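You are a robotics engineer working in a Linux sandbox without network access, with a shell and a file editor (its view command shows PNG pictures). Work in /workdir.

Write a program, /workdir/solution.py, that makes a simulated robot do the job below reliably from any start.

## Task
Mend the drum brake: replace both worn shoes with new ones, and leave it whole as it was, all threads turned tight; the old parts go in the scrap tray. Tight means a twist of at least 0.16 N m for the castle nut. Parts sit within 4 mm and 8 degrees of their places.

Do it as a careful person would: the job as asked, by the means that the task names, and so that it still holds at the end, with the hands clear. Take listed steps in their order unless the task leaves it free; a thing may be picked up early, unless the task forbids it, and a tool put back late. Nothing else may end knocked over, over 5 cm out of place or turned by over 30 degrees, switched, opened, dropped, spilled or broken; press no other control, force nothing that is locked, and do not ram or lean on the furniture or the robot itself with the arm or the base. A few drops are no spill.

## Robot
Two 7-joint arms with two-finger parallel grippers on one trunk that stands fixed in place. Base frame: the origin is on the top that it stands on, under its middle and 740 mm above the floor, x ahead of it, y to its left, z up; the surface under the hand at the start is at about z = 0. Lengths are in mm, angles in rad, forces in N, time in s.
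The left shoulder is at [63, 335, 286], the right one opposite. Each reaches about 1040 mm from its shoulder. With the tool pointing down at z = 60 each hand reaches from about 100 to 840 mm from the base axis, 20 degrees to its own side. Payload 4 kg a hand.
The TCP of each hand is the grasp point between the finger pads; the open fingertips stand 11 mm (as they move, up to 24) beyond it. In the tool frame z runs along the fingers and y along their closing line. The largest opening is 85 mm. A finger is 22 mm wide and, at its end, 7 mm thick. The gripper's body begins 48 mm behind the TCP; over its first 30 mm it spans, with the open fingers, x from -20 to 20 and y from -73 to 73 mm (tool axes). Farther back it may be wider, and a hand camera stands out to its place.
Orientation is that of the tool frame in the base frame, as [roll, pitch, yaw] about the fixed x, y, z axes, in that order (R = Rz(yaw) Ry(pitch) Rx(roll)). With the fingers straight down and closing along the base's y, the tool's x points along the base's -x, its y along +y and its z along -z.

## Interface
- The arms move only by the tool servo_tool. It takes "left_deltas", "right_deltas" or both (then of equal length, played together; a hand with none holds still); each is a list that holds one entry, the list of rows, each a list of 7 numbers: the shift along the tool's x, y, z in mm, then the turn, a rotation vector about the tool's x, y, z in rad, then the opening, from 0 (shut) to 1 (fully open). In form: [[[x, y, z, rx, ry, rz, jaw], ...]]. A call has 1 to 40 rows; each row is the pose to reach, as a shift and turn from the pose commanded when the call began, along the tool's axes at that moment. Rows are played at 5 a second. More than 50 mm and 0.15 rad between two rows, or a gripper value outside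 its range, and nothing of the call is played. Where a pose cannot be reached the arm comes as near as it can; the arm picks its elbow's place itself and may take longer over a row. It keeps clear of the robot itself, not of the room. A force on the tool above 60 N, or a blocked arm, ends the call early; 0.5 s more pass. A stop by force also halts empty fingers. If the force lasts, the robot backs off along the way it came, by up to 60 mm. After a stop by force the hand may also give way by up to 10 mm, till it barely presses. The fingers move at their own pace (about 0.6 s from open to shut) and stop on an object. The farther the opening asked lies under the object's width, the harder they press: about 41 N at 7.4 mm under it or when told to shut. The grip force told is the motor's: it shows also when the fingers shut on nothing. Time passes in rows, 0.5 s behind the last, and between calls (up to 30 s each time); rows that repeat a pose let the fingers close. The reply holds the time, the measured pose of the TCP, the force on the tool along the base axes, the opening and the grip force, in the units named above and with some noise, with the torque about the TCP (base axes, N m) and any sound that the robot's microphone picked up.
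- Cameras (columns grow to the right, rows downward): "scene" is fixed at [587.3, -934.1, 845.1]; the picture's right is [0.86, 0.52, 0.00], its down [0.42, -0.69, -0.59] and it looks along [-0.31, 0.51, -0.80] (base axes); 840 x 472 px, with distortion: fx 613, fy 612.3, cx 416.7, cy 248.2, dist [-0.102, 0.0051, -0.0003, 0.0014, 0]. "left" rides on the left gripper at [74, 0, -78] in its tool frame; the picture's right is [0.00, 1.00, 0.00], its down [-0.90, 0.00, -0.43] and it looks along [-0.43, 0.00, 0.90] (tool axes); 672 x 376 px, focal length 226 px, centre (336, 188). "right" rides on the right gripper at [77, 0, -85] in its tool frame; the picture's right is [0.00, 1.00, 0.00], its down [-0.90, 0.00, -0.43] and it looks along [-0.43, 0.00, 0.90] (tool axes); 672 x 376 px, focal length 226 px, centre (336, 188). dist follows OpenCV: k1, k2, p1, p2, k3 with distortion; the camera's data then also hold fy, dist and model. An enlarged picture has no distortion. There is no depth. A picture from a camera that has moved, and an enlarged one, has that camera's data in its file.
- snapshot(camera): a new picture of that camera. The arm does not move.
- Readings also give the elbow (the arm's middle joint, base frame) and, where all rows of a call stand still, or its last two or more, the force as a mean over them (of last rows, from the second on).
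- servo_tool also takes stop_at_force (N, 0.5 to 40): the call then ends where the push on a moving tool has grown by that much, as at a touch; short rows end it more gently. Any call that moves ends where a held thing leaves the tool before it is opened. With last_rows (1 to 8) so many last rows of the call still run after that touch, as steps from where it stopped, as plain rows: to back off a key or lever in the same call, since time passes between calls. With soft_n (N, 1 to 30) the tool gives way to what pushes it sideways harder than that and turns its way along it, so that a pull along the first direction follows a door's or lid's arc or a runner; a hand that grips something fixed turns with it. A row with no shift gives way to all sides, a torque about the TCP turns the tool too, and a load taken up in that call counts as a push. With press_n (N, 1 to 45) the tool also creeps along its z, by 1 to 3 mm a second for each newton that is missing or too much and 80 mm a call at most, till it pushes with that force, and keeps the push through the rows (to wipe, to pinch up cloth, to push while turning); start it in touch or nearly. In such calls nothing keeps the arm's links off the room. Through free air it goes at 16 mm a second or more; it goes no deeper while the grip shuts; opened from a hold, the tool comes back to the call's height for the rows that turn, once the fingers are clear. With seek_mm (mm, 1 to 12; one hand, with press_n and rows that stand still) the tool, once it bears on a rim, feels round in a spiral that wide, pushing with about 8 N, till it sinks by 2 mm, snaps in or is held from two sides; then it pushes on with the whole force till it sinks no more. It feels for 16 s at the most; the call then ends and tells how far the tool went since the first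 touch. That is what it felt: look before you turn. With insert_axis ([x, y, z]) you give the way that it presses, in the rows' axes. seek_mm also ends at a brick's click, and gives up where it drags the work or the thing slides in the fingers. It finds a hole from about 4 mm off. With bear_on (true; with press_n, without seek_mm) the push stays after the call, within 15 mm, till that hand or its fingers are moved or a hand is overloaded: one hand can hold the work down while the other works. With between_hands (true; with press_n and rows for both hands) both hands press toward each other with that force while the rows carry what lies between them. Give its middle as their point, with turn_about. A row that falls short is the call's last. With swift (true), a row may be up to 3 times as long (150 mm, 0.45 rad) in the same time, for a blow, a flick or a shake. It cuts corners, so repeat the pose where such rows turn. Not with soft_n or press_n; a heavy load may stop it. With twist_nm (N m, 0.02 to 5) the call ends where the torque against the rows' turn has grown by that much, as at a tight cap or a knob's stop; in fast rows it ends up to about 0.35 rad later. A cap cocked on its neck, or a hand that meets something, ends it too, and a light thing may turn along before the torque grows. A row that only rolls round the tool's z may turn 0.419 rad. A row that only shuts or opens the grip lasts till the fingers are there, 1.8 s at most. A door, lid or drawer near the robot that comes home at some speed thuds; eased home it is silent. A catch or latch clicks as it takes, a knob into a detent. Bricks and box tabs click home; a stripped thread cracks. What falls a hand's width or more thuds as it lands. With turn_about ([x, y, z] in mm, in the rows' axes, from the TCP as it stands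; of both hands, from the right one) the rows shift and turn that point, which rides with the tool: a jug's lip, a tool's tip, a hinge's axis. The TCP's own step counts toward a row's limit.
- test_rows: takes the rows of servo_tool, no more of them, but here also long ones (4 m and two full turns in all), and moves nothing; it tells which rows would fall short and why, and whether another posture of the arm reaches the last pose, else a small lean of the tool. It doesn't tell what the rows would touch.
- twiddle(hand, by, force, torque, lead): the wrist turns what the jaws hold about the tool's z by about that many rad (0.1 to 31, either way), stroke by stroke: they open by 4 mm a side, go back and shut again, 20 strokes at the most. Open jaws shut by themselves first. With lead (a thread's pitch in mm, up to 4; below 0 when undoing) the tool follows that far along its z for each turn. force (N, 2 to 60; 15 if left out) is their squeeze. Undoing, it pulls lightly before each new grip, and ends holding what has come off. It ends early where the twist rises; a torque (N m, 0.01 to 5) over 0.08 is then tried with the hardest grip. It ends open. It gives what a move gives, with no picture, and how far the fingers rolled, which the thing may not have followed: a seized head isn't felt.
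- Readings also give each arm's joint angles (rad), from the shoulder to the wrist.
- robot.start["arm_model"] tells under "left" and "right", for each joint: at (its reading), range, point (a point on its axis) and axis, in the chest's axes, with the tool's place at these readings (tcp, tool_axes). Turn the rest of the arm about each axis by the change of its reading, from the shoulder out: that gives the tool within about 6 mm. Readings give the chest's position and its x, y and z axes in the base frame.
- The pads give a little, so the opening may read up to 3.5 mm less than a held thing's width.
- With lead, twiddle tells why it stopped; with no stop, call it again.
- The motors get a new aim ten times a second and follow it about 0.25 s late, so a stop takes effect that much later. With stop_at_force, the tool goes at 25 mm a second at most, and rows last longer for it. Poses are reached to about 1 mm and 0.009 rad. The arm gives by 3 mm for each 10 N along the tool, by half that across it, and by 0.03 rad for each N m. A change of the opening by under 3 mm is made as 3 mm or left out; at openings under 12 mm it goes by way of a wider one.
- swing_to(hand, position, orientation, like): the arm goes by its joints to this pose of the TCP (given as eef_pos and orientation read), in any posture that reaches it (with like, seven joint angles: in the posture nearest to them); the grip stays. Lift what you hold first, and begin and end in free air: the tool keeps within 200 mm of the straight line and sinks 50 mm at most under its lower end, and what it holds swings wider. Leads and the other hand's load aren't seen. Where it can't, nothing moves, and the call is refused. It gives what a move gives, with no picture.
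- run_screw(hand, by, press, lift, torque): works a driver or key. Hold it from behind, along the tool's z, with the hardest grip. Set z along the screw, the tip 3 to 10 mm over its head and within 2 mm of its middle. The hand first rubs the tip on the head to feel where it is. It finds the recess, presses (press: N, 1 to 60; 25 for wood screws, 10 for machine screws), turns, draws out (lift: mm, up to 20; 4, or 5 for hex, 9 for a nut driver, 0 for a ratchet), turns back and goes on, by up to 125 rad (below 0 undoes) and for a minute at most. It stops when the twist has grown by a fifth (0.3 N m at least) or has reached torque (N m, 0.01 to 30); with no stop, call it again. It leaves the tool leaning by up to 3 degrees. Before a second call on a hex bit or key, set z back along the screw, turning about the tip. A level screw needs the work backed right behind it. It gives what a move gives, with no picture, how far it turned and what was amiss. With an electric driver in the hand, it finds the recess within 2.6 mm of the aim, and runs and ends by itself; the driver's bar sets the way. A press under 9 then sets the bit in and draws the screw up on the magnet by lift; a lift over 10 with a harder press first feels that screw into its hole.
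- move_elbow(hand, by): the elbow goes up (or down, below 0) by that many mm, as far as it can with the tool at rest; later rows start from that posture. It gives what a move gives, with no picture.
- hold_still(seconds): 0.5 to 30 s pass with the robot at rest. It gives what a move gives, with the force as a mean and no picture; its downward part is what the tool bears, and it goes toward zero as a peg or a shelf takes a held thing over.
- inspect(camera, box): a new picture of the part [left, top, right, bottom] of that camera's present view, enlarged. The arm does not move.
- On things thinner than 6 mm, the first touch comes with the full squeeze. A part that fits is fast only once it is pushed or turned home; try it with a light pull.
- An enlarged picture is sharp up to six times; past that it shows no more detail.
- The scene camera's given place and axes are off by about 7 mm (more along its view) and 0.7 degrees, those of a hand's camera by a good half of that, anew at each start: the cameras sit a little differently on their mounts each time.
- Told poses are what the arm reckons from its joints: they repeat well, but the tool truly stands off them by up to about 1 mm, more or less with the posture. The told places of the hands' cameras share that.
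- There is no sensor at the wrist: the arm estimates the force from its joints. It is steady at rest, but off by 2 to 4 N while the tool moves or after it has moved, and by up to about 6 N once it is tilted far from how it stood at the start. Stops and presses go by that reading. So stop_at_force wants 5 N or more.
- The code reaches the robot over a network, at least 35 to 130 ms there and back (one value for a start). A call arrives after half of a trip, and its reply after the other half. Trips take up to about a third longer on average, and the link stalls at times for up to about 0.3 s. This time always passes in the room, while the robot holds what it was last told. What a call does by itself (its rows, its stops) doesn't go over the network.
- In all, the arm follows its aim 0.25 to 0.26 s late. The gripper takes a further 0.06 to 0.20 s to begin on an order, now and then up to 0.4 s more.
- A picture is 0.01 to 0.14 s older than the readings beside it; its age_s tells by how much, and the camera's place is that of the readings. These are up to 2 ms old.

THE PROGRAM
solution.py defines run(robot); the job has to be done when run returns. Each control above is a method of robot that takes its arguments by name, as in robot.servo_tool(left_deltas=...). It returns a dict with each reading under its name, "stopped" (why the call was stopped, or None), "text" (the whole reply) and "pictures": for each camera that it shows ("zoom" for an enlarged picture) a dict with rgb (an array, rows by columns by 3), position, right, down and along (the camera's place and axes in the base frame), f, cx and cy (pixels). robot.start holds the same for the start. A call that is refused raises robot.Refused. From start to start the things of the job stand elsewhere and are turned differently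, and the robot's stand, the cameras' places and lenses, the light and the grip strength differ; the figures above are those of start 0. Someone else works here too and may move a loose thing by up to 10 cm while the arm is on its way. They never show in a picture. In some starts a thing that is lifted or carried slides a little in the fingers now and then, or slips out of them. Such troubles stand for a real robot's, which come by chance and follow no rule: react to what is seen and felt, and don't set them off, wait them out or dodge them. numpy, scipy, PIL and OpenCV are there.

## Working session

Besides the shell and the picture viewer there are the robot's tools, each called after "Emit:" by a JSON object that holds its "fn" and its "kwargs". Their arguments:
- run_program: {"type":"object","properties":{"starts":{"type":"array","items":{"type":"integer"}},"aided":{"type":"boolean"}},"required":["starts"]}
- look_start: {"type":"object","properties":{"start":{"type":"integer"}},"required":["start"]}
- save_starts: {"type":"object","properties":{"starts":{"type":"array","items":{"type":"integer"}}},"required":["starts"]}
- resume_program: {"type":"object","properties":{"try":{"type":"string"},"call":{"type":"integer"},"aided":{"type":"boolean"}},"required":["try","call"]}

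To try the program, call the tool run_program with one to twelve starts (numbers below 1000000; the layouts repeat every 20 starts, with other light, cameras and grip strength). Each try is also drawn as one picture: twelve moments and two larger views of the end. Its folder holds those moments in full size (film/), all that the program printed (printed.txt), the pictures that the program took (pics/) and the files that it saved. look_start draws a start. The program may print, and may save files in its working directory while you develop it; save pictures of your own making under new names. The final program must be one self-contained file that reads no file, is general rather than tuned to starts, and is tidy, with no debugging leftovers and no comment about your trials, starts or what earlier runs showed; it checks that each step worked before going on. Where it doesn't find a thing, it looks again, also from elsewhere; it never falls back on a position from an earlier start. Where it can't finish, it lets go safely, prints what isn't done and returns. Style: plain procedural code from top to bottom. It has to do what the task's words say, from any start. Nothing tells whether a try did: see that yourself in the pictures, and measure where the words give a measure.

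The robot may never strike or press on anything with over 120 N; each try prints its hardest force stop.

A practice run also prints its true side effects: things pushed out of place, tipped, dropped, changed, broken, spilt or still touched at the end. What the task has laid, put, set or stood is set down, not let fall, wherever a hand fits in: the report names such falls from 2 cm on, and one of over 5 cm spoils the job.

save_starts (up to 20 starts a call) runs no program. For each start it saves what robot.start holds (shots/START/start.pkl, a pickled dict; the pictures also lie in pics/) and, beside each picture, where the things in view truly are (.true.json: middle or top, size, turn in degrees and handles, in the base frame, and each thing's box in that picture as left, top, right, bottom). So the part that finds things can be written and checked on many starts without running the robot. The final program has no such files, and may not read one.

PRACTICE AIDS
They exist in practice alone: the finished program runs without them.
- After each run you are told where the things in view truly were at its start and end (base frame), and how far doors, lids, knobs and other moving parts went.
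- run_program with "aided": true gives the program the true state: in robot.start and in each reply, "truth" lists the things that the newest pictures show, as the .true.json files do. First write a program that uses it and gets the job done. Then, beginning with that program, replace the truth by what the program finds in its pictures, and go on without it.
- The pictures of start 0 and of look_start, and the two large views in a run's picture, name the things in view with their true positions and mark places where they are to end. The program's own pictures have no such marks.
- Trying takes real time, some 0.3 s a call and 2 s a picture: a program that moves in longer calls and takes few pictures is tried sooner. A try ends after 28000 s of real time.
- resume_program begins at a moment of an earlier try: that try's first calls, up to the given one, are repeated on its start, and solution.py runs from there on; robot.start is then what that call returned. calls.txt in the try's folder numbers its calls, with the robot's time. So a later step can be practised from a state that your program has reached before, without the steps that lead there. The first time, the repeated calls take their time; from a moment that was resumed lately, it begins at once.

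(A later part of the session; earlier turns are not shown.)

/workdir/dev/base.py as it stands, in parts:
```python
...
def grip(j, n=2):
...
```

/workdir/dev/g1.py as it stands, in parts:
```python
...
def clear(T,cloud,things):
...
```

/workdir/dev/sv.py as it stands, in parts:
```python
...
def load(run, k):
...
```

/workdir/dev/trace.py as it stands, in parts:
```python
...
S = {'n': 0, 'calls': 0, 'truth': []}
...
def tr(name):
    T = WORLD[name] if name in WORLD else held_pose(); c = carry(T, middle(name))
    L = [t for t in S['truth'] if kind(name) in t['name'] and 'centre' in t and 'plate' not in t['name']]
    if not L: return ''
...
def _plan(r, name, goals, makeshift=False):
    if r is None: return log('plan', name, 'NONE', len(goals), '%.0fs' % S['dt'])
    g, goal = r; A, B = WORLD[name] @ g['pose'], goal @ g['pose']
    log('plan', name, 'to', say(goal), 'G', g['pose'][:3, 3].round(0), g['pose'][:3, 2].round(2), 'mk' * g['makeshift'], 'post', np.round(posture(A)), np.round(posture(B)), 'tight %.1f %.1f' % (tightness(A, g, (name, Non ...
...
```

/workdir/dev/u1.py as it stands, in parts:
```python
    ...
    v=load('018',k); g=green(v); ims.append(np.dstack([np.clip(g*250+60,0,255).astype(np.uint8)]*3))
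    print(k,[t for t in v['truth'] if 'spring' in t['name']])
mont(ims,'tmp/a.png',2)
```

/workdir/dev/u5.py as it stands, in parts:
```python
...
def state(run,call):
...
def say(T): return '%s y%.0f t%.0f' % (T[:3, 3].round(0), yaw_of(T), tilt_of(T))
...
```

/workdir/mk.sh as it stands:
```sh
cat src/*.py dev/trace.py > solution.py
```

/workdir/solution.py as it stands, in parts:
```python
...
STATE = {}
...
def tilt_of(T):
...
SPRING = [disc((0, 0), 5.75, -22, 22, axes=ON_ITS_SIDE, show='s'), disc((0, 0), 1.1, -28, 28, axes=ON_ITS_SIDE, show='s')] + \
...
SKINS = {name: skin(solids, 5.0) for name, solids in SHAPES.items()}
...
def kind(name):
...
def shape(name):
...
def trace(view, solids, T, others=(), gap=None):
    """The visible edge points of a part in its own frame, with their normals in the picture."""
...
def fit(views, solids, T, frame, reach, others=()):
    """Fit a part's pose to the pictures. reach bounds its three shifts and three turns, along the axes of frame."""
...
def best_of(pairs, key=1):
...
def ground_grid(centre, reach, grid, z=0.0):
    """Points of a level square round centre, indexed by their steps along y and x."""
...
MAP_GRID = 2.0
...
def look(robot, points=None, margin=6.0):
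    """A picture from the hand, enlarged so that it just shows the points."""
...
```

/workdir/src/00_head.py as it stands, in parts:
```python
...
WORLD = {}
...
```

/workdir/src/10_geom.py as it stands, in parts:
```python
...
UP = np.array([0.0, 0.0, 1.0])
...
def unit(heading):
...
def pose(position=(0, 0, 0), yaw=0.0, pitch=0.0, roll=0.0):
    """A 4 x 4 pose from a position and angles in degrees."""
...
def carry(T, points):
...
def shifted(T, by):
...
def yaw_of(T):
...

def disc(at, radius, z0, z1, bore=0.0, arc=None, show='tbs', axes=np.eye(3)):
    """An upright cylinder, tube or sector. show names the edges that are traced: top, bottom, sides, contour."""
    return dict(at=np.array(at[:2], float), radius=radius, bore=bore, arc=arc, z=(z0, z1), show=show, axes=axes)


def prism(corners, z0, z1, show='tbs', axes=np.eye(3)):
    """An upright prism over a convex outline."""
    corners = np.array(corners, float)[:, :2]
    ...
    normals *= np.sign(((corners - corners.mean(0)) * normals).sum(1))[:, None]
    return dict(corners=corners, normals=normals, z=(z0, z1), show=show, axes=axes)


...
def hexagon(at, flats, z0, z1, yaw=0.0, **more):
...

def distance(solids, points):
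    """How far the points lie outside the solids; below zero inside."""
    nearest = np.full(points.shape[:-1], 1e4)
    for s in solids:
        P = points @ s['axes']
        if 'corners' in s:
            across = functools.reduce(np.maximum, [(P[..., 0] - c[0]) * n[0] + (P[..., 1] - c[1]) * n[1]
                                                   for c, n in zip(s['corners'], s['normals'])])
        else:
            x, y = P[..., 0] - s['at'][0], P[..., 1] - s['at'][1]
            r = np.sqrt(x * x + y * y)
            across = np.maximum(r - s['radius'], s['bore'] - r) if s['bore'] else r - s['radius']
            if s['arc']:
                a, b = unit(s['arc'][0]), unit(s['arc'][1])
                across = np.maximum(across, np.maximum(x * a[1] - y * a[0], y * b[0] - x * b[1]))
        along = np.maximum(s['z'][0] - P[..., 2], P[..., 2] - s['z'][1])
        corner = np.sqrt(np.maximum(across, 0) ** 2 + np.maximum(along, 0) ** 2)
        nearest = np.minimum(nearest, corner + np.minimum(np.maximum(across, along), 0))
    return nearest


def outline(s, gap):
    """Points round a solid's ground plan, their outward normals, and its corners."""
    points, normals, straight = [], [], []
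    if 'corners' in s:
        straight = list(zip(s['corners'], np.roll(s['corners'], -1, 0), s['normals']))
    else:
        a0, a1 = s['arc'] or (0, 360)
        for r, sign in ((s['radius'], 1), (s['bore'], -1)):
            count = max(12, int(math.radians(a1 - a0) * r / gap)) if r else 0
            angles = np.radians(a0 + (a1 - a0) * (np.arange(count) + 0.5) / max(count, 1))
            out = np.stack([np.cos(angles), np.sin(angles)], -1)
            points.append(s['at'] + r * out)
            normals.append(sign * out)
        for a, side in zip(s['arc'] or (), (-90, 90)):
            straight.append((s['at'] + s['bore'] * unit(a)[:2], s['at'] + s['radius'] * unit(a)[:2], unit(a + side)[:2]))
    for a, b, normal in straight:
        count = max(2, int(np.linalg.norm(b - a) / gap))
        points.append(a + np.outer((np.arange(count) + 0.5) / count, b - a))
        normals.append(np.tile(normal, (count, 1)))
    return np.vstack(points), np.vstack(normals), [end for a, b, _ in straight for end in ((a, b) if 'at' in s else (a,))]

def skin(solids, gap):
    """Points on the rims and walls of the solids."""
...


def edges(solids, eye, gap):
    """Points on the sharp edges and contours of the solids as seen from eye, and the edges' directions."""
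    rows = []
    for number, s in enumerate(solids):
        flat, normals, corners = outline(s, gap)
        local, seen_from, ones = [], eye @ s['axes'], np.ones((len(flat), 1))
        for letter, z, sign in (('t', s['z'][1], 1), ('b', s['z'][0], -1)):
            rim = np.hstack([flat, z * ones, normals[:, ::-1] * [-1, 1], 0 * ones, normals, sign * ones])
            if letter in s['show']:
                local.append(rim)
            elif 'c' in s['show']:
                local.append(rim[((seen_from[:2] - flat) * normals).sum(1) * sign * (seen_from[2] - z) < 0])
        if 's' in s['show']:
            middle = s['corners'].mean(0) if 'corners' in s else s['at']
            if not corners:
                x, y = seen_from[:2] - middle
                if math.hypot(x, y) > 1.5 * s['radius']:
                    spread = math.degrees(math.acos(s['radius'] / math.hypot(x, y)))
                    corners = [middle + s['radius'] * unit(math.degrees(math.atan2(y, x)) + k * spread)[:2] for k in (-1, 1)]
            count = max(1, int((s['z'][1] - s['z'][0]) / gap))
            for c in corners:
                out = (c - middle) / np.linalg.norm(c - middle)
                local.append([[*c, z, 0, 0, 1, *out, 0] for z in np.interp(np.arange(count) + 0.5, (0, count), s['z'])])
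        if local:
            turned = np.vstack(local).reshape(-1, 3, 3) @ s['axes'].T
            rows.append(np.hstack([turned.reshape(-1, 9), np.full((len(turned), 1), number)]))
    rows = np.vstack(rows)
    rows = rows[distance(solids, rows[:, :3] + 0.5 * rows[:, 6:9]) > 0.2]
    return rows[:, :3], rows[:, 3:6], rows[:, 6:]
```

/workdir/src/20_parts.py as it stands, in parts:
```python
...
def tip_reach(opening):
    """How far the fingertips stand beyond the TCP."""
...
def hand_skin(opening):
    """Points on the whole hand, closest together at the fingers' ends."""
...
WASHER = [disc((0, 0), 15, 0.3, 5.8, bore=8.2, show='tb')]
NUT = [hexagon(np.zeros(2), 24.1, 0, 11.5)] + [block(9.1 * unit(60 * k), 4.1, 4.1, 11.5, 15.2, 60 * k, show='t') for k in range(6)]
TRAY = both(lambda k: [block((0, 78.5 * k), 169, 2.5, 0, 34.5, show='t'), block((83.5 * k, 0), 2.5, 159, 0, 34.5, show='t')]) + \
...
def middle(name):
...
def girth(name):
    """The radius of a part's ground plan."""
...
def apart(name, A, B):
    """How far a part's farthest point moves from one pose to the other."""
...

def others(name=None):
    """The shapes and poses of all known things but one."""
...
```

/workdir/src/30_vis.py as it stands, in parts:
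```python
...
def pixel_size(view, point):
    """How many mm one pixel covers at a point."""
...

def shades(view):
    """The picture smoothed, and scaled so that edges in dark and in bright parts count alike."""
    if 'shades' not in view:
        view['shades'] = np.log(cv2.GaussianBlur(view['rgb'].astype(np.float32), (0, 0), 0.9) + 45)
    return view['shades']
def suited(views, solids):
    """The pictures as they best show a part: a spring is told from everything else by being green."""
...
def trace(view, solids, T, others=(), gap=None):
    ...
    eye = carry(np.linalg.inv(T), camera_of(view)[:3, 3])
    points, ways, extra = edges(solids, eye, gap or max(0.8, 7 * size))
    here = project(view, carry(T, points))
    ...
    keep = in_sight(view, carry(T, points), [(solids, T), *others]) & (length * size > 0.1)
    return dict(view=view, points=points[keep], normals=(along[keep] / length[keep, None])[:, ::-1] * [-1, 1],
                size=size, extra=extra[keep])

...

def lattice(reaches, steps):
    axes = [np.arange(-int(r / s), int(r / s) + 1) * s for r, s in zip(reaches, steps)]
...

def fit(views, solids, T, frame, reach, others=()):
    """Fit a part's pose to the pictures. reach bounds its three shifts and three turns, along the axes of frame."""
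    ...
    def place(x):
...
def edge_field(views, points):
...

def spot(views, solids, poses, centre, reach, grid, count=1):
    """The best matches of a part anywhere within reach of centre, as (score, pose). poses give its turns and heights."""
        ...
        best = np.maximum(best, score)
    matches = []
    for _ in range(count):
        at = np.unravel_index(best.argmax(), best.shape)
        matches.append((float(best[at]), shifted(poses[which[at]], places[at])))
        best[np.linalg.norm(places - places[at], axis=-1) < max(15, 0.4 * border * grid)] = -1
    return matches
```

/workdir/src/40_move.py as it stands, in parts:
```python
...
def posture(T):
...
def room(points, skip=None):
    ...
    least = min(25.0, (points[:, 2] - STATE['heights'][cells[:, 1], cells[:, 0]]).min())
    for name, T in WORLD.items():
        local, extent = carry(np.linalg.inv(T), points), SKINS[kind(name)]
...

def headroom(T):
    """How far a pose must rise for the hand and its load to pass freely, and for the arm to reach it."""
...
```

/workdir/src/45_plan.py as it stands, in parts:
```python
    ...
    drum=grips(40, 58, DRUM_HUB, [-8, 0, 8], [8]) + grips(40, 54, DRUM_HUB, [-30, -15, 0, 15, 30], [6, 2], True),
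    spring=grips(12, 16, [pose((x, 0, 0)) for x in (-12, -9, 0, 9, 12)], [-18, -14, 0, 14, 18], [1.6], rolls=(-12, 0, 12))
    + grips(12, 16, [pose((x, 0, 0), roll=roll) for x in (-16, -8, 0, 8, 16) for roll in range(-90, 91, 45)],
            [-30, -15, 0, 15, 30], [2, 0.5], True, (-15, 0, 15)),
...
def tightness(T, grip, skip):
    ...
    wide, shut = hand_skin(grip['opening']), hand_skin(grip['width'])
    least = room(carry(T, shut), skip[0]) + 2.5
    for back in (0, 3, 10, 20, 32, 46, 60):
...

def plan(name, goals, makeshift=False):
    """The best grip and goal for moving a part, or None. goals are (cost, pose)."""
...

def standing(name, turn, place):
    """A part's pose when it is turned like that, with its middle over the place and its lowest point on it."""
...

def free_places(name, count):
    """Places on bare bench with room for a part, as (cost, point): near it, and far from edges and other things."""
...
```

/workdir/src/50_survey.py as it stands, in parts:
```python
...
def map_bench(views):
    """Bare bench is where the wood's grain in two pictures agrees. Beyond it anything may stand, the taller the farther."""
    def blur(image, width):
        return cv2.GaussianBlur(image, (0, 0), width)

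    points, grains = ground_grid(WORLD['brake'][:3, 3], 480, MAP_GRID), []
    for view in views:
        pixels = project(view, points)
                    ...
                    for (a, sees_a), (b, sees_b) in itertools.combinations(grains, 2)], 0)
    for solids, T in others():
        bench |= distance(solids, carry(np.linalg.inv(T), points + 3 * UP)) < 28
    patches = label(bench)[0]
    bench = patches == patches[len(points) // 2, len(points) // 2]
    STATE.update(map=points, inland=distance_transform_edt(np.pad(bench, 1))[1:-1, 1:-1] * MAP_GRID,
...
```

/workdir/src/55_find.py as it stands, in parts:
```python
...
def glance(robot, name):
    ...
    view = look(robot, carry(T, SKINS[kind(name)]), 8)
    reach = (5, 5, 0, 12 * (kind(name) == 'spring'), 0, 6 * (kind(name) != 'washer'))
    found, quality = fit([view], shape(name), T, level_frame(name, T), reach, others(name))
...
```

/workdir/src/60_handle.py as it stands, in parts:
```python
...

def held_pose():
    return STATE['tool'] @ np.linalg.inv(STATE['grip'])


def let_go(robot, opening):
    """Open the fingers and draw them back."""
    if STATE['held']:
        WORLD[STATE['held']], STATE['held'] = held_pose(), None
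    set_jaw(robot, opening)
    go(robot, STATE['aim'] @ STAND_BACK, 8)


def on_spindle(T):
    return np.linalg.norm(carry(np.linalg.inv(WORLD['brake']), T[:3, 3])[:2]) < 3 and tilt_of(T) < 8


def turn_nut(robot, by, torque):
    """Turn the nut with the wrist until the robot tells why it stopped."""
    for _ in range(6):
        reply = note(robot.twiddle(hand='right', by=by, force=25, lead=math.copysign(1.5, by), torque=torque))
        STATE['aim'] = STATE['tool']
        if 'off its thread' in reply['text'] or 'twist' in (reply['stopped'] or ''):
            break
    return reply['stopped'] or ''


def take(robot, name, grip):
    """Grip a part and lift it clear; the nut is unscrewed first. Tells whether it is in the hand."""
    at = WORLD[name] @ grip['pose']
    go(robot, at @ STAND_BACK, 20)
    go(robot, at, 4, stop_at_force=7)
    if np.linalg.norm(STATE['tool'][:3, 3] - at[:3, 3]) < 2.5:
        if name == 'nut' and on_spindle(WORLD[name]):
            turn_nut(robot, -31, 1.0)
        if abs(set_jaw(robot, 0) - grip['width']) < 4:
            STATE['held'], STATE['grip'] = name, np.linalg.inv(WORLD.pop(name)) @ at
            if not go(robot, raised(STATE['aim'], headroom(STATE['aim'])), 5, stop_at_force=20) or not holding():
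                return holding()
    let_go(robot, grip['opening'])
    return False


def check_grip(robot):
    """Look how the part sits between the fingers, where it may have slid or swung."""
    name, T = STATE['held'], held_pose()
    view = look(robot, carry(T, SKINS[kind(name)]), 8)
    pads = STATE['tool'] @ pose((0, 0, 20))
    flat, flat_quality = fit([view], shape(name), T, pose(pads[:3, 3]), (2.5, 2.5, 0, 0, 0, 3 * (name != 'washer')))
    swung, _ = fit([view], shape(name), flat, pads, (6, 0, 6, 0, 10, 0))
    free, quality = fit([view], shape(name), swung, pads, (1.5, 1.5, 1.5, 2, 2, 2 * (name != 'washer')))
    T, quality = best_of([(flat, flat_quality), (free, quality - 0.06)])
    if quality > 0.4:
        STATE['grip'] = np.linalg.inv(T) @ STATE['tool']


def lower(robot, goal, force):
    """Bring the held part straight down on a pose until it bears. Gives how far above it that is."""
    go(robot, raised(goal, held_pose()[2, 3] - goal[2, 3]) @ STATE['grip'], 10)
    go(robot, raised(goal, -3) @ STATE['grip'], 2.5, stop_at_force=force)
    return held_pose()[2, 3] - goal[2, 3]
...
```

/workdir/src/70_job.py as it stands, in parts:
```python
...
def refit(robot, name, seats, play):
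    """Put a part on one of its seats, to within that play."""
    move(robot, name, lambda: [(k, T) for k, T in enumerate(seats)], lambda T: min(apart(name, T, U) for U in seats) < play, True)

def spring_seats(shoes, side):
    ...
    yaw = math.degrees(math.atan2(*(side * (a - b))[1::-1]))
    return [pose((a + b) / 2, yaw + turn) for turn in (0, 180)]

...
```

```bash
cd /workdir && cat > dev/u6.py <<'EOF'
from u5 import *
state('018',72); name='first spring'
print([say(T) for c,T in bench_goals(name)[:2]])
out=[]
for x in (6,9,12,15):
  for g in grips(12,16,[pose((x,0,0))],[-22,-18,-14,-10,10,14,18,22],[1.6],rolls=(-15,-12,-9)):
    T=WORLD[name]@g['pose']; wide,shut=hand_skin(16),hand_skin(12)
    rs=[room(carry(T,shut),name)]+[room(carry(T,wide-b*UP),name) for b in (0,3,10,20,32)]+[min(room(carry(T,shut)+(b+3)*UP,name) for b in (0,3,10,20,32,46,60))]
    out.append((min(rs),x,g['pose'][:3,2].round(2).tolist(),np.round(rs,1).tolist(),np.round(posture(T)).tolist(), round(room(carry(T,wide)),1), round(carry(g['held'],wide)[:,2].min()+6,1)))
for o in sorted(out,reverse=True)[:24]: print(*o[1:])
print(tip_reach(12),tip_reach(16))
EOF
python3 dev/u6.py
```

```text
['[ 321. -204.    5.] y0 t0', '[ 321. -204.    5.] y30 t0']
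9 [-0.31, -0.2, -0.93] [2.8, 1.7, 2.2, 2.0, 9.3, 13.9, 4.2] [138.0, -16.0] 1.7 1.1
9 [-0.31, -0.2, -0.93] [2.8, 1.7, 2.2, 2.0, 9.3, 6.2, 4.2] [138.0, 164.0] 1.7 1.1
9 [-0.24, -0.25, -0.94] [3.4, 1.6, 2.1, 1.9, 9.5, 14.6, 3.8] [155.0, 175.0] 1.6 1.8
9 [-0.24, -0.25, -0.94] [3.4, 1.6, 2.1, 1.9, 9.5, 14.6, 3.8] [155.0, -5.0] 1.6 1.8
9 [-0.31, -0.25, -0.92] [3.2, 1.5, 1.6, 1.5, 8.4, 11.4, 4.1] [134.0, -7.0] 1.5 1.1
9 [-0.31, -0.25, -0.92] [3.2, 1.5, 1.6, 1.5, 8.4, 6.0, 4.1] [134.0, 173.0] 1.5 1.1
12 [-0.24, -0.15, -0.96] [1.7, 1.1, 1.5, 2.0, 8.7, 12.4, 2.3] [162.0, 161.0] 1.1 1.8
12 [-0.24, -0.15, -0.96] [1.7, 1.1, 1.5, 2.0, 8.7, 12.4, 2.3] [162.0, -19.0] 1.1 1.8
6 [-0.31, -0.2, -0.93] [1.9, 1.1, 2.2, 3.1, 7.8, 12.3, 1.9] [140.0, -15.0] 1.1 1.1
6 [-0.31, -0.2, -0.93] [1.9, 1.1, 2.2, 3.1, 7.8, 9.2, 1.9] [140.0, 165.0] 1.1 1.1
6 [-0.31, -0.25, -0.92] [2.8, 1.1, 2.7, 2.8, 8.5, 14.3, 4.0] [136.0, -7.0] 1.1 1.1
6 [-0.31, -0.25, -0.92] [2.8, 1.1, 2.7, 2.8, 8.5, 9.0, 4.0] [136.0, 173.0] 1.1 1.1
12 [-0.31, -0.15, -0.94] [1.7, 1.0, 0.9, 1.1, 9.9, 14.2, 1.9] [142.0, -24.0] 1.0 1.1
12 [-0.31, -0.15, -0.94] [1.7, 1.0, 0.9, 1.1, 9.0, 5.0, 1.9] [142.0, 156.0] 1.0 1.1
12 [-0.24, -0.2, -0.95] [1.7, 0.9, 0.9, 1.1, 9.9, 14.2, 1.8] [157.0, 167.0] 0.9 1.8
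12 [-0.24, -0.2, -0.95] [1.7, 0.9, 0.9, 1.1, 9.9, 14.2, 1.8] [157.0, -13.0] 0.9 1.8
9 [-0.24, -0.2, -0.95] [1.6, 0.8, 1.7, 2.2, 8.3, 12.6, 1.6] [159.0, 168.0] 0.8 1.8
9 [-0.24, -0.2, -0.95] [1.6, 0.8, 1.7, 2.2, 8.3, 12.6, 1.6] [159.0, -12.0] 0.8 1.8
9 [-0.31, -0.15, -0.94] [1.7, 0.8, 2.3, 2.3, 8.0, 12.1, 3.8] [144.0, -23.0] 0.8 1.1
9 [-0.31, -0.15, -0.94] [1.7, 0.8, 2.3, 2.3, 8.0, 7.9, 3.8] [144.0, 157.0] 0.8 1.1
12 [-0.17, -0.25, -0.95] [1.8, 0.8, 0.8, 1.1, 10.2, 14.7, 1.9] [174.0, 176.0] 0.8 2.5
12 [-0.17, -0.25, -0.95] [1.8, 0.8, 0.8, 1.1, 10.2, 14.7, 1.9] [174.0, -4.0] 0.8 2.5
12 [-0.31, -0.2, -0.93] [1.8, 0.9, 0.8, 0.6, 9.4, 11.5, 1.8] [136.0, -16.0] 0.9 1.1
12 [-0.31, -0.2, -0.93] [1.8, 0.9, 0.8, 0.6, 7.2, 3.2, 1.8] [136.0, 164.0] 0.9 1.1
24.4978260458602 24.445626465380286
```

```bash
cd /workdir && cat > dev/u6.py <<'EOF'
from u5 import *
state('018',72); name='first spring'
for sg in (1,-1):
  out=[]
  for x in (6,8,10,12):
    for g in grips(12,15.5,[pose((sg*x,0,0))],[-22,-18,-14,-10,10,14,18,22],[0.5],rolls=(-15,-12,-9,-6)):
      if g['pose'][0,2]*sg>0 or g['pose'][1,1]<0: continue
      T=WORLD[name]@g['pose']; wide,shut=hand_skin(15.5),hand_skin(12)
      rs=[room(carry(T,shut),name)]+[room(carry(T,wide-b*UP),name) for b in (0,3,10,20,32)]+[min(room(carry(T,shut)+(b+3)*UP,name) for b in (0,3,10,20,32,46,60))]
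      out.append((min(rs),sg*x,np.degrees(np.arcsin(g['pose'][:2,2])).round(0).tolist(),np.round(rs,1).tolist(),np.round(posture(T)).tolist(), round(carry(g['held'],wide)[:,2].min()+6,1)))
  for o in sorted(out,reverse=True)[:14]: print(*o[1:])
  print()
EOF
python3 dev/u6.py
```

```text
8 [-18.0, -11.0] [3.4, 2.5, 2.6, 2.6, 9.3, 14.2, 4.2] [139.0, -15.0] 2.1
8 [-18.0, -14.0] [3.6, 2.1, 2.4, 2.2, 9.5, 12.1, 4.8] [135.0, -7.0] 2.1
10 [-18.0, -9.0] [2.8, 2.1, 2.2, 2.5, 9.1, 13.6, 3.6] [144.0, -24.0] 2.1
10 [-14.0, -12.0] [2.8, 2.0, 2.2, 2.5, 9.3, 13.9, 3.1] [159.0, -12.0] 2.8
8 [-14.0, -15.0] [3.2, 2.0, 2.5, 2.5, 9.9, 15.0, 4.0] [156.0, -5.0] 2.8
6 [-18.0, -14.0] [3.3, 1.8, 3.1, 3.0, 9.5, 14.1, 4.8] [136.0, -7.0] 2.1
10 [-18.0, -11.0] [3.0, 1.8, 1.7, 1.8, 10.4, 13.3, 3.2] [138.0, -16.0] 2.1
8 [-18.0, -9.0] [2.3, 1.6, 2.9, 3.1, 7.9, 12.3, 3.2] [145.0, -23.0] 2.1
10 [-14.0, -15.0] [3.2, 1.7, 1.6, 1.8, 10.6, 15.9, 3.4] [155.0, -5.0] 2.8
10 [-14.0, -9.0] [1.9, 1.6, 2.4, 3.3, 8.0, 12.0, 1.9] [164.0, -19.0] 2.8
6 [-18.0, -11.0] [2.3, 1.6, 2.9, 3.3, 8.4, 13.2, 2.6] [141.0, -15.0] 2.1
12 [-18.0, -6.0] [1.5, 1.6, 1.5, 2.9, 9.4, 13.4, 3.2] [149.0, -31.0] 2.1
12 [-14.0, -9.0] [1.5, 1.6, 1.4, 3.0, 9.2, 13.2, 2.9] [162.0, -19.0] 2.8
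10 [-22.0, -6.0] [2.2, 1.4, 2.2, 2.5, 7.2, 7.2, 3.6] [132.0, -38.0] 1.4

-8 [18.0, -9.0] [1.8, 1.6, 1.8, 3.2, 7.9, 12.2, 2.8] [341.0, -6.0] 2.1
-8 [14.0, -15.0] [2.1, 1.9, 1.5, 2.5, 9.9, 15.0, 2.2] [317.0, 1.0] 2.8
-6 [18.0, -11.0] [2.2, 1.5, 2.8, 3.3, 8.3, 13.1, 2.5] [337.0, -2.0] 2.1
-6 [22.0, -8.0] [2.1, 1.2, 2.6, 3.4, 7.8, 12.5, 3.7] [358.0, -5.0] 1.4
-6 [22.0, -11.0] [1.5, 1.2, 2.5, 3.1, 9.2, 14.4, 3.5] [356.0, -2.0] 1.4
-6 [18.0, -14.0] [1.6, 1.1, 2.9, 3.0, 9.5, 15.2, 3.7] [335.0, 1.0] 2.1
-8 [18.0, -11.0] [1.8, 1.7, 1.1, 2.6, 9.2, 14.1, 2.1] [338.0, -2.0] 2.1
-8 [18.0, -14.0] [1.5, 1.6, 1.1, 2.2, 9.5, 16.1, 1.8] [337.0, 1.0] 2.1
-8 [22.0, -8.0] [1.6, 1.5, 1.0, 2.6, 9.0, 13.8, 2.2] [360.0, -5.0] 1.4
-8 [22.0, -6.0] [1.6, 0.9, 1.9, 3.2, 7.8, 12.2, 3.0] [363.0, -8.0] 1.4
-6 [18.0, -9.0] [1.1, 0.8, 1.8, 3.8, 6.8, 11.1, 1.1] [339.0, -6.0] 2.1
-8 [18.0, -6.0] [1.3, 0.7, 2.5, 3.8, 6.6, 10.4, 2.6] [344.0, -9.0] 2.1
-8 [22.0, -14.0] [0.9, 1.1, 0.6, 1.9, 8.4, 17.4, 1.5] [356.0, 1.0] 1.4
-8 [22.0, -11.0] [1.3, 1.4, 0.6, 2.4, 9.3, 15.6, 1.6] [358.0, -2.0] 1.4
```

```bash
cd /workdir && python3 - <<'EOF'
s=open('src/45_plan.py').read()
s=s.replace("""    spring=grips(12, 16, [pose((x, 0, 0)) for x in (-12, -9, 0, 9, 12)], [-18, -14, 0, 14, 18], [1.6], rolls=(-12, 0, 12))
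    + grips(12, 16, [""","""    spring=grips(12, 15.5, [pose((x, 0, 0)) for x in (-9, -7, 7, 9)], [-18, -14, 0, 14, 18], [0.6], rolls=(-15, -11, 0, 11, 15))
    + grips(12, 15.5, [""")
a=s.index("    least = room(carry(T, shut), skip[0]) + 2.5"); b=s.index("def plan(")
s=s[:a]+'''    least = min(room(carry(T, shut), skip[0]), room(carry(T, wide), skip[1])) + 0.7
    for back in (3, 10, 20, 32, 46, 60):
        if least > 0.9:
            least = min(least, room(carry(T, wide - back * UP), skip[1]), room(carry(T, shut) + back * UP, skip[0]))
    return 1.5 * max(4 - least, 0) + 0.1 * max(10 - least, 0) if least > 0.9 else np.inf


'''+s[b:]
open('src/45_plan.py','w').write(s)
EOF
python3 dev/u5.py; python3 dev/t8.py 22 26
```

```text
first spring [ 321. -204.    5.] y-150 t0 G [-13.   6.  22.] [ 0.24 -0.25 -0.94]  [316.   0.] [380.   3.] tight 4.0 2.6 room 1.2 2.1
first spring [ 276. -417.   66.] y135 t9 G [-14.   0.  23.] [ 0.31  0.   -0.95]  [402.   3.] [340.  -6.] tight 3.8 4.0 room 1.4 1.2
second spring [ 573. -432.    5.] y0 t0 G [15.  6. 22.] [-0.24 -0.25 -0.94]  [395. -39.] [613.  10.] tight 4.0 2.6 room 2.0 2.1
second spring [ 318. -375.   66.] y-45 t9 G [16. -0. 23.] [-0.31  0.   -0.95]  [635.   9.] [394. -33.] tight 3.8 3.2 room 1.4 1.7
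22
   drum  [ 381. -216.   -0.] y120 G [-0. -0. 61.] [ 0.  0. -1.]  [279.   9.] [351.  -5.] tight 0.1 0.0 0s
   first spring NONE
   second spring NONE
   drum  [ 297. -396.   47.] y99 G [-0. -0. 61.] [ 0.  0. -1.]  [351.  -5.] [279.   9.] tight 0.1 0.0 0s
26
   drum  [ 418. -529.   -0.] y90 G [-1. -2. 60.] [ 0.04  0.13 -0.99]  [280.   2.] [460.  13.] tight 0.3 0.0 1s
   first spring NONE
   second spring NONE
   drum  [ 262. -361.   47.] y99 G [-1. -2. 60.] [ 0.04  0.13 -0.99]  [460.  13.] [280.   2.] tight 0.3 0.0 0s
```

```bash
cd /workdir && python3 - <<'EOF'
s=open('src/60_handle.py').read()
s=s.replace("STATE['held'], STATE['grip'] = name, np.linalg.inv(WORLD.pop(name)) @ at","STATE['held'], STATE['grip'] = name, grip['held']\n            del WORLD[name]")
a=s.index("def check_grip("); b=s.index("def lower(")
s=s[:a]+'''def check_grip(robot):
    """Look how the part sits between the fingers, where it may have slid or swung."""
    name, T = STATE['held'], held_pose()
    view = look(robot, carry(T, SKINS[kind(name)]), 8)
    pads, spin, roll = STATE['tool'] @ pose((0, 0, 20)), name != 'washer', 0.0
    if kind(name) == 'spring':
        roll = best_of((roll, fit([view], SPRING, T @ pose(roll=roll), T, (3, 1, 0, 0, 0, 0))[1]) for roll in range(-48, 49, 6))[0]
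    T = T @ pose(roll=roll)
    flat, flat_quality = fit([view], shape(name), T, pose(pads[:3, 3]), (2.5, 2.5, 0, 0, 0, 3 * spin))
    swung, _ = fit([view], shape(name), flat, pads, (6, 0, 6, 0, 10, 0))
    free, quality = fit([view], shape(name), swung, pads, (1.5, 1.5, 1.5, 2, 2, 2 * spin))
    T, quality = best_of([(flat, flat_quality), (free, quality - 0.06)])
    if quality > 0.4:
        STATE['grip'] = np.linalg.inv(T @ pose(roll=-roll)) @ STATE['tool']


'''+s[b:]
s=s.replace("""    let_go(robot, grip['opening'])


def move(""","""    let_go(robot, grip['opening'])
    if height < 2.5 and not (name == 'nut' and fitted):
        WORLD[name] = goal @ pose(roll=-tilt_of(goal) * np.sign(goal[2, 1]) * (kind(name) == 'spring' and fitted))


def move(""")
open('src/60_handle.py','w').write(s)
s=open('src/70_job.py').read()
s=s.replace("""    return [pose((a + b) / 2, yaw + turn) for turn in (0, 180)]""","""    return [pose((a + b) / 2, yaw + turn, 0, roll) for roll in (0, -9, 9, -12, 12, -15, 15) for turn in (0, 180)]""")
s=s.replace("[(k, T) for k, T in enumerate(seats)]","[(tilt_of(T) / 5, T) for T in seats]")
open('src/70_job.py','w').write(s)
s=open('src/55_find.py').read()
s=s.replace("reach = (5, 5, 0, 12 * (kind(name) == 'spring'), 0, 6 * (kind(name) != 'washer'))","reach = (5, 5, 0, 0, 0, 6 * (kind(name) != 'washer'))")
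open('src/55_find.py','w').write(s)
s=open('dev/trace.py').read()
s=s.replace("A, B = WORLD[name] @ g['pose'], goal @ g['pose']","A, B = WORLD[name] @ g['pose'], goal @ g['held']").replace("'spring' in","'spring' in").replace("and 'plate' not in t['name']]","and 'plate' not in t['name']]")
open('dev/trace.py','w').write(s)
EOF
cat > dev/mkres.py <<'EOF'
# python3 dev/mkres.py RUN_DIR CALL [extra.py] [patch-code]: solution.py that carries on from the move that began at CALL
import sys, glob, pickle, base64, zlib, numpy as np
run, call = sys.argv[1], int(sys.argv[2])
files=sorted(glob.glob('/workdir/runs/%s*/s[0-9]*.pkl'%run), key=lambda f:int(f.split('/')[-1][1:-4]))
snaps=[pickle.load(open(f,'rb')) for f in files if int(f.split('/')[-1][1:-4])<=call]
St=snaps[-1][1]
for k in ('inland','heights'): St[k]=St[k].astype(np.float16)
St.pop('first views',None)
blob=base64.b85encode(zlib.compress(pickle.dumps(([w for w,_ in snaps],St)),9)).decode()
src=''.join(open(f).read() for f in sorted(glob.glob('/workdir/src/*.py')))+open('/workdir/dev/trace.py').read()
src+='''
import base64, zlib
WORLDS, SAVED = pickle.loads(zlib.decompress(base64.b85decode(%r)))
S['calls'] = %d
def survey(robot):
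    aim = STATE['aim']; tool = STATE['tool']
    STATE.update({k: v.astype(float) if k in ('inland', 'heights') else v for k, v in SAVED.items()}); WORLD.update(WORLDS.pop(0))
    STATE['map'] = ground_grid(WORLD['brake'][:3, 3], 480, MAP_GRID)
    %s
_real_move, _real_inside = move, look_inside
def move(robot, name, *a, **k):
    if WORLDS:
        WORLD.clear(); WORLD.update(WORLDS.pop(0))
        if not WORLDS: %s
        return
    return _real_move(robot, name, *a, **k)
def look_inside(robot):
    if S['calls'] > %d: _real_inside(robot)
''' % (blob, call, 'pass', sys.argv[4] if len(sys.argv)>4 else 'pass', call)
if len(sys.argv)>3 and sys.argv[3]: src+=open(sys.argv[3]).read()
open('/workdir/solution.py','w').write(src); print(len(src))
EOF
python3 dev/mkres.py 018 175 "" "WORLD['first spring'] = pose((324.3, -204.3, 6), -150); WORLD['second spring'] = pose((574.3, -433.3, 6), 0, 0, -45 * np.sign(-WORLD['second spring'][2, 1]))" && python3 -c "
import ast;ast.parse(open('/workdir/solution.py').read())"; sed -n 176,178p runs/018_start23/calls.txt | cut -c1-200
```

```text
198721
176 611.6 s servo_tool
177 613.6 s servo_tool
178 613.7 s inspect
```

Emit:
{"fn": "resume_program", "kwargs": {"try": "018_start23", "call": 175, "aided": true}}

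```text
start 23: the program crashed; ended at 644 s after 15 calls; force stops 0; side effects: none; picture: runs/019_start23/film.png
truly, at the start (base frame, mm): new brake shoe middle [454.0, -372.0, 14.0], turned 55.0 degrees; new brake shoe middle [339.0, -619.0, 14.0], turned 31.0 degrees; brake drum middle [297.0, -396.0, 74.0], turned -45.0 degrees; thick brass washer middle [297.0, -396.0, 104.0], turned -45.0 degrees; castle nut middle [297.0, -396.0, 114.0], turned -45.0 degrees; scrap tray top [159.0, -138.0, 4.0], turned -45.0 degrees; leaflet middle [585.0, -197.0, 133.0], turned -42.0 degrees
truly, at the end (base frame, mm): new brake shoe middle [274.0, -373.0, 59.0], turned 135.0 degrees; green return spring middle [276.0, -418.0, 66.0], turned -45.0 degrees; new brake shoe middle [321.0, -419.0, 59.0], turned -45.0 degrees; green return spring middle [574.0, -433.0, 6.0], turned 0.0 degrees; brake drum middle [441.0, -529.0, 27.0], turned -54.0 degrees; thick brass washer middle [249.0, -540.0, 3.0], turned -90.0 degrees; castle nut middle [382.0, -288.0, 8.0], turned -30.0 degrees; worn shoe middle [130.0, -107.0, 18.0], turned -45.0 degrees; worn shoe middle [194.0, -171.0, 18.0], turned 135.0 degrees; scrap tray top [159.0, -138.0, 4.0], turned -45.0 degrees; leaflet middle [585.0, -197.0, 133.0], turned -42.0 degrees; scrap tray middle [159.0, -138.0, 18.0], turned -45.0 degrees; cork friction disc middle [552.0, -771.0, 28.0], turned -36.0 degrees; cork friction disc middle [658.0, -665.0, 28.0], turned -22.0 degrees
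175    0 plan first spring to [ 275.8 -417.    66.2] y135.0 t9.0 G [-14.   0.  23.] [ 0.31  0.   -0.95]  post [404.   3.] [340.  -6.] tight 3.5 3.9 4s
178  614   glance first spring True [ 324.4 -204.4    6. ] y-149.9 t0.0 q 0.86 v1  TRUE d[ 0.4 -0.4  0. ] y30.0 t0
182  625   take first spring True w 11.6 z 68
185  632   grip [ 1.4  0.1 -0.5] [0.  0.  0.1] q 0.41 0.38 0.32 0.32 0.33 0.65 0.66 0.70 v2 w 11.6  TRUE d[-0.9  0.2  0.5] y-45.0 t9
188  640   lower 0.3 F [0.5 0.2 8.3]
Traceback (most recent call last):
  File "solution.py", line 1217, in run
    hook(robot); _run(robot)
                 ~~~~^^^^^^^
  File "solution.py", line 1148, in run
    refit(robot, name, spring_seats(shoes, side), 3)
    ~~~~~^^^^^^^^^^^^^^^^^^^^^^^^^^^^^^^^^^^^^^^^^^^
  File "solution.py", line 1116, in refit
    move(robot, name, lambda: [(tilt_of(T) / 5, T) for T in seats], lambda T: min(apart(name, T, U) for U in seats) < play, True)
    ~~~~^^^^^^^^^^^^^^^^^^^^^^^^^^^^^^^^^^^^^^^^^^^^^^^^^^^^^^^^^^^^^^^^^^^^^^^^^^^^^^^^^^^^^^^^^^^^^^^^^^^^^^^^^^^^^^^^^^^^^^^^^
  File "solution.py", line 1233, in move
    return _real_move(robot, name, *a, **k)
  File "solution.py", line 1200, in move
    return _move(robot, name, *a, **k)
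  File "solution.py", line 1084, in move
    put(robot, grip, goal, fitted and direct)
    ~~~^^^^^^^^^^^^^^^^^^^^^^^^^^^^^^^^^^^^^^
  File "solution.py", line 1067, in put
    WORLD[name] = goal @ pose(roll=-tilt_of(goal) * np.sign(goal[2, 1]) * (kind(name) == 'spring' and fitted))
                                   ~~~~~~~~~~~~~~~~~~~~~~~~~~~~~~~~~~~~~^~~~~~~~~~~~~~~~~~~~~~~~~~~~~~~~~~~~~
TypeError: can't multiply sequence by non-int of type 'numpy.float64'
```

```bash
cd /workdir && cp -r src tmp/src_018 && python3 - <<'EOF'
s=open('src/10_geom.py').read()
s=s.replace('''def prism(corners, z0, z1, show='tbs', axes=np.eye(3)):
    """An upright prism over a convex outline."""''','''def prism(corners, z0, z1, bore=0.0, show='tbs', axes=np.eye(3)):
    """An upright prism over a convex outline, perhaps with a hole through its middle."""''')
s=s.replace("return dict(corners=corners, normals=normals, z=(z0, z1), show=show, axes=axes)",
 "return dict(at=corners.mean(0), corners=corners, normals=normals, bore=bore, arc=None, z=(z0, z1), show=show, axes=axes)")
a=s.index("def distance("); b=s.index("def skin(")
s=s[:a]+'''def distance(solids, points):
    """How far the points lie outside the solids; below zero inside."""
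    nearest = np.full(points.shape[:-1], 1e4)
    for s in solids:
        P = points @ s['axes']
        x, y = P[..., 0] - s['at'][0], P[..., 1] - s['at'][1]
        if 'corners' in s:
            walls = [x * n[0] + y * n[1] - (c - s['at']) @ n for c, n in zip(s['corners'], s['normals'])]
        else:
            walls = [np.sqrt(x * x + y * y) - s['radius']]
        if s['bore']:
            walls.append(s['bore'] - np.sqrt(x * x + y * y))
        if s['arc']:
            a, b = unit(s['arc'][0]), unit(s['arc'][1])
            walls += [x * a[1] - y * a[0], y * b[0] - x * b[1]]
        across, along = functools.reduce(np.maximum, walls), np.maximum(s['z'][0] - P[..., 2], P[..., 2] - s['z'][1])
        corner = np.sqrt(np.maximum(across, 0) ** 2 + np.maximum(along, 0) ** 2)
        nearest = np.minimum(nearest, corner + np.minimum(np.maximum(across, along), 0))
    return nearest


def outline(s, gap):
    """Points round a solid's ground plan, their outward normals, and its corners."""
    points, normals, (a0, a1) = [], [], s['arc'] or (0, 360)
    for r, sign in ((s.get('radius'), 1), (s['bore'], -1)):
        if r:
            count = max(12, int(math.radians(a1 - a0) * r / gap))
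            angles = np.radians(a0 + (a1 - a0) * (np.arange(count) + 0.5) / count)
            out = np.stack([np.cos(angles), np.sin(angles)], -1)
            points.append(s['at'] + r * out)
            normals.append(sign * out)
    if 'corners' in s:
        straight, corners = zip(s['corners'], np.roll(s['corners'], -1, 0), s['normals']), list(s['corners'])
    else:
        straight = [(s['at'] + s['bore'] * unit(a)[:2], s['at'] + s['radius'] * unit(a)[:2], unit(a + side)[:2])
                    for a, side in zip(s['arc'] or (), (-90, 90))]
        corners = [end for a, b, _ in straight for end in (a, b)]
    for a, b, normal in straight:
        count = max(2, int(np.linalg.norm(b - a) / gap))
        points.append(a + np.outer((np.arange(count) + 0.5) / count, b - a))
        normals.append(np.tile(normal, (count, 1)))
    return np.vstack(points), np.vstack(normals), corners


'''+s[b:]
a=s.index("def edges(")
s=s[:a]+'''def edges(solids, eye, gap):
    """Points on the traced edges of the solids as seen from eye, and the edges' directions."""
    rows = []
    for s in (s for s in solids if s['show']):
        flat, normals, corners = outline(s, gap)
        local, seen_from, ones = [], eye @ s['axes'], np.ones((len(flat), 1))
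        for z, other_z, sign in ((s['z'][1], s['z'][0], 1), (*s['z'], -1)):
            rim = np.hstack([flat, z * ones, normals[:, ::-1] * [-1, 1], 0 * ones, normals, sign * ones])
            if ('n' if sign * (seen_from[2] - other_z) > 0 else 'f') in s['show']:
                local.append(rim)
            elif 'c' in s['show']:
                local.append(rim[((seen_from[:2] - flat) * normals).sum(1) * sign * (seen_from[2] - z) < 0])
        if 's' in s['show']:
            x, y = seen_from[:2] - s['at']
            if not corners and math.hypot(x, y) > 1.5 * s['radius']:
                spread = math.degrees(math.acos(s['radius'] / math.hypot(x, y)))
                corners = [s['at'] + s['radius'] * unit(math.degrees(math.atan2(y, x)) + k * spread)[:2] for k in (-1, 1)]
            count = max(1, int((s['z'][1] - s['z'][0]) / gap))
            for c in corners:
                out = (c - s['at']) / np.linalg.norm(c - s['at'])
                local.append([[*c, z, 0, 0, 1, *out, 0] for z in np.interp(np.arange(count) + 0.5, (0, count), s['z'])])
        if local:
            rows.append(np.vstack(local).reshape(-1, 3, 3) @ s['axes'].T)
    points, ways, outward = np.vstack(rows).transpose(1, 0, 2)
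    exposed = distance(solids, points + 0.5 * outward) > 0.2
    return points[exposed], ways[exposed]


'''
s=s.replace("show='tbs'","show='nfs'").replace("show names the edges that are traced: top, bottom, sides, contour.","show names the edges to trace: near rim, far rim, sides, contour.")
open('src/10_geom.py','w').write(s)

s=open('src/20_parts.py').read()
import re
s=re.sub(r"show='([tbs]*)'",lambda m:"show='%s'"%m.group(1).replace('t','n').replace('b','f'),s)
s=s.replace("hexagon(np.zeros(2), 24.1, 0, 11.5)","hexagon(np.zeros(2), 24.1, 0, 11.5, bore=6.3)")
a=s.index("def others(")
s=s[:a]+'''def held_pose():
    return STATE['tool'] @ np.linalg.inv(STATE['grip'])


def others(name=None):
    """The shapes and poses of all known things but one, the hand's load included."""
    things = {**WORLD, STATE['held']: held_pose()} if STATE['held'] else WORLD
    return [(shape(other), T) for other, T in things.items() if other != name]


def gaps(points, limit, skip=None):
    """How far each point lies from the known things, up to a limit."""
    gap = np.full(points.shape[:-1], float(limit))
    for name, T in WORLD.items():
        local, extent = carry(np.linalg.inv(T), points), SKINS[kind(name)]
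        near = ((local > extent.min(0) - limit) & (local < extent.max(0) + limit)).all(-1)
        if name != skip and near.any():
            gap[near] = np.minimum(gap[near], distance(shape(name), local[near]))
    return gap


def lattice(reaches, steps):
    axes = [np.arange(-int(r / s), int(r / s) + 1) * s for r, s in zip(reaches, steps)]
    return np.stack(np.meshgrid(*axes, indexing='ij'), -1).reshape(-1, len(axes)).astype(float)


def clashes(name, T):
    """Whether a part in that pose would lie inside the bench or another thing."""
    inner = (SKINS[kind(name)][:, None] + lattice([1.2] * 3, [1.2] * 3)).reshape(-1, 3)
    inner = carry(T, inner[distance(shape(name), inner) < -1])
    return np.mean((gaps(inner, 1, name) < 0) | (inner[:, 2] < -1)) > 0.06


def standing(name, turn, place):
    """A part's pose when it is turned like that, with its middle over the place and its lowest point on it."""
    points = carry(turn, SKINS[kind(name)])
    return shifted(turn, place - [*carry(turn, middle(name))[:2], points[:, 2].min()])


'''
open('src/20_parts.py','w').write(s)

s=open('src/30_vis.py').read()
a=s.index("def lattice("); b=s.index("def fit(")
s=s[:a]+s[b:]
s=s.replace("points, ways, extra = edges(","points, ways = edges(")
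s=s.replace("""normals=(along[keep] / length[keep, None])[:, ::-1] * [-1, 1],
                size=size, extra=extra[keep])""","""normals=(along[keep] / length[keep, None])[:, ::-1] * [-1, 1], size=size)""")
a=s.index("def spot(")
s=s[:a]+'''def edge_cells(solids, T, grid):
    """The grid cells of a part's edges as seen from above, each with one of twelve directions."""
    points, ways = edges(solids, carry(np.linalg.inv(T), 500 * UP), 2.5 * grid)
    ways = ways @ T[:3, :3].T
    bare = (distance(solids, points[:, None] + np.outer([1.5, 3, 6, 12, 24], T[2, :3])) > 0.05).all(1)
    cells = np.column_stack([carry(T, points) / grid, (np.arctan2(ways[:, 1], ways[:, 0]) / math.pi * 12 + 6.5) % 12 - 0.5])
    return np.unique(np.rint(cells[bare & (np.abs(ways[:, 2]) < 0.75)]).astype(int).clip([-99, -99, 0, 0], [99, 99, 99, 11]), axis=0)


def spot(views, solids, poses, centre, reach, grid, rise=0.0, skip=None):
    """For each pose, where within reach of centre and up to rise higher the part matches best: (score, pose), best first.

    Edges on the bench and on known things do not count.
    """
    views = [dict(view, shades=blur(shades(view), 0.35 * grid / pixel_size(view, centre))) for view in suited(views, solids)]
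    models = [edge_cells(solids, T, grid) for T in poses]
    border, half, layers = np.abs(np.vstack(models)[:, :2]).max() + 1, int(reach / grid), int(rise / grid) + 1
    levels, size = np.unique(np.unique(np.vstack(models)[:, 2])[:, None] + np.arange(layers)), 2 * half + 1
    field = np.zeros((12, levels.max() + 1, size + 2 * border, size + 2 * border), np.int16)
    for level in levels[levels > 0]:
        points = ground_grid(centre, (half + border + 0.5) * grid, grid, level * grid)
        edge = edge_field(views, points) * (gaps(points, grid, skip) > 0.6 * grid)
        field[:, level] = np.rint(60 * np.multiply.outer(np.exp(-1j * math.pi / 6 * np.arange(12)), edge).real)
    matches = []
    for T, cells in zip(poses, models):
        score = np.zeros((layers, size, size), np.int16)
        for x, y, z, direction in (cells + [border, border, 0, 0]).tolist():
            score += field[direction, z:z + layers, y:y + size, x:x + size]
        z, y, x = np.unravel_index(score.argmax(), score.shape)
        matches.append((score[z, y, x] / 60 / (len(cells) + 5), shifted(T, centre * [1, 1, 0] + grid * np.array([x - half, y - half, z]))))
    return sorted(matches, key=lambda match: -match[0])


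def level_frame(name, T):
    return pose(carry(T, middle(name)), yaw_of(T))


def fit_matches(views, name, matches, reach, count):
    """Fit the likeliest matches, a few to each place. Gives (pose, score and quality together), best first."""
    tried, fits = [], []
    for score, T in matches:
        beside = [U for U in tried if np.linalg.norm(carry(U, middle(name)) - carry(T, middle(name))) < 15]
        if len(tried) < count and len(beside) <= count // 4 and all(apart(name, T, U) > 0.25 * girth(name) for U in beside):
            tried.append(T)
            for share in (1, 0.4):
                T, quality = fit(views, shape(name), T, level_frame(name, T), share * np.array(reach), others(name))
            fits.append((T, (score + quality) * (not clashes(name, T))))
    return sorted(fits, key=lambda pair: -pair[1])


'''
s=s.replace('''def shades(view):''','''def blur(image, width):
    return cv2.GaussianBlur(image, (0, 0), width).reshape(image.shape)


def shades(view):''').replace("cv2.GaussianBlur(view['rgb'].astype(np.float32), (0, 0), 0.9)","blur(view['rgb'].astype(np.float32), 0.9)")
open('src/30_vis.py','w').write(s)

s=open('src/40_move.py').read()
a=s.index("    for name, T in WORLD.items():"); b=s.index("def headroom(")
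s=s[:a]+'''    return gaps(points, least, skip).min() if least > 0 else least


'''+s[b:]
open('src/40_move.py','w').write(s)

s=open('src/45_plan.py').read()
a=s.index("def standing("); b=s.index("def free_places(")
s=s[:a]+s[b:]
open('src/45_plan.py','w').write(s)

s=open('src/50_survey.py').read()
s=s.replace('''    def blur(image, width):
        return cv2.GaussianBlur(image, (0, 0), width)

''','')
s=s.replace('''    for solids, T in others():
        bench |= distance(solids, carry(np.linalg.inv(T), points + 3 * UP)) < 28
    patches = label(bench)[0]
''','''    patches = label(bench | (gaps(points + 3 * UP, 30) < 28))[0]
''')
s=s.replace('''                matches = []
                for score, T in spot(views, shape(name), turns(period, 5), centre, 430, 2.5, 5):
                    T, quality = fit(views, shape(name), T, T, (5, 5, 0, 0, 0, 10), others())
                    matches.append((T, (score + quality) * (not clashes(name, T))))
                T, score = best_of(matches)
''','''                matches = spot(views, shape(name), turns(period, 5), centre, 430, 2.5)
                T, score = fit_matches(views, name, matches, (5, 5, 0, 0, 0, 10), 6)[0]
''')
open('src/50_survey.py','w').write(s)
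EOF
cat dev/t5.py dev/t7.py
```

```text
from lib import *
SET2=[22,24,25,26,27,28,34,36,38,39]
if __name__=='__main__':
  for n in SET2:
    V=views('017_start%d'%n); wide=[V[k] for k in (1,2,3,4)]; near=[V[k] for k in (6,7,8,9)]
    STATE['hand mount']=np.eye(4); STATE['scene mount']=np.eye(4); WORLD.clear()
    t0=time.time()
    c=np.array(true_of(n%20,'drum')[0]['centre'])*[1,1,0]
    s,T=spot(wide,CLOSED_BRAKE,turns(90,3),c+[5,5,0],40,2)[0]
    q=calibrate(near+wide,T)
    m=STATE['hand mount']
    print(n,'spot %.2f'%s,'q %.2f'%q,'err',(WORLD['brake'][:3,3]-c).round(1),'yaw %.1f'%yaw_of(WORLD['brake']),'drum %.1f nut %.1f'%(wrap(yaw_of(WORLD['drum'])+45,72),wrap(yaw_of(WORLD['nut'])+45,60)),'mount',m[:3,3].round(1),Rotation.from_matrix(m[:3,:3]).as_rotvec(degrees=True).round(2),'%.0fs'%(time.time()-t0))
    pickle.dump((dict(WORLD),m),open('tmp/cal%d.pkl'%n,'wb'))
from lib import *
from t5 import SET2
ims=[]
for n in SET2:
    V=views('017_start%d'%n); wide=[V[k] for k in (1,2,3,4)]; near=[V[k] for k in (6,7,8,9)]
    STATE['hand mount']=np.eye(4); WORLD.clear(); WORLD['arm']=pose(SHOULDER*[1,1,0]); t0=time.time()
    c=np.array(true_of(n%20,'drum')[0]['centre'])*[1,1,0]
    s,T=spot(wide,CLOSED_BRAKE,turns(90,3),c+[5,5,0],50,2)[0]
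    q=calibrate(near+wide,T); out=[n,'q %.2f nut %.1f'%(q,wrap(yaw_of(WORLD['nut'])+45,60))]
    for name, period in (('tray', 180), ('first new shoe', 360), ('second new shoe', 360)):
        matches = spot(wide, shape(name), turns(period, 5), c, 430, 2.5, 8)
        m = [(*fit(wide, shape(name), T, T @ pose(middle(name)), (8, 14, 0, 0, 0, 8), others()),s) for s, T in matches if not clashes(name, T)]
        m.sort(key=lambda a:-a[1]); WORLD[name]=T=m[0][0]
        tt=[t for t in true_of(n%20,kind(name)) if 'centre' in t]
        e=min(((np.linalg.norm((carry(T,middle(name))-t['centre'])[:2]),wrap(yaw_of(T)-t['yaw'],period)) for t in tt),default=(0,0))
        out.append('| %s e %.1f %.0f '%(kind(name),*e)+' '.join('%.2f/%.2f'%(a[1],a[2]) for a in m[:3]))
    map_bench(wide); print(*out,'%.0fs'%(time.time()-t0))
    pickle.dump((dict(WORLD),dict(STATE)),open('tmp/sur%d.pkl'%n,'wb'))
    im=np.dstack([np.clip(STATE['inland']*3,0,255),(STATE['inland']>0)*120,STATE['heights']*0.8]).astype(np.uint8); ims.append(im[::-1].copy())
mont(ims,'tmp/a.png',5,240)
```

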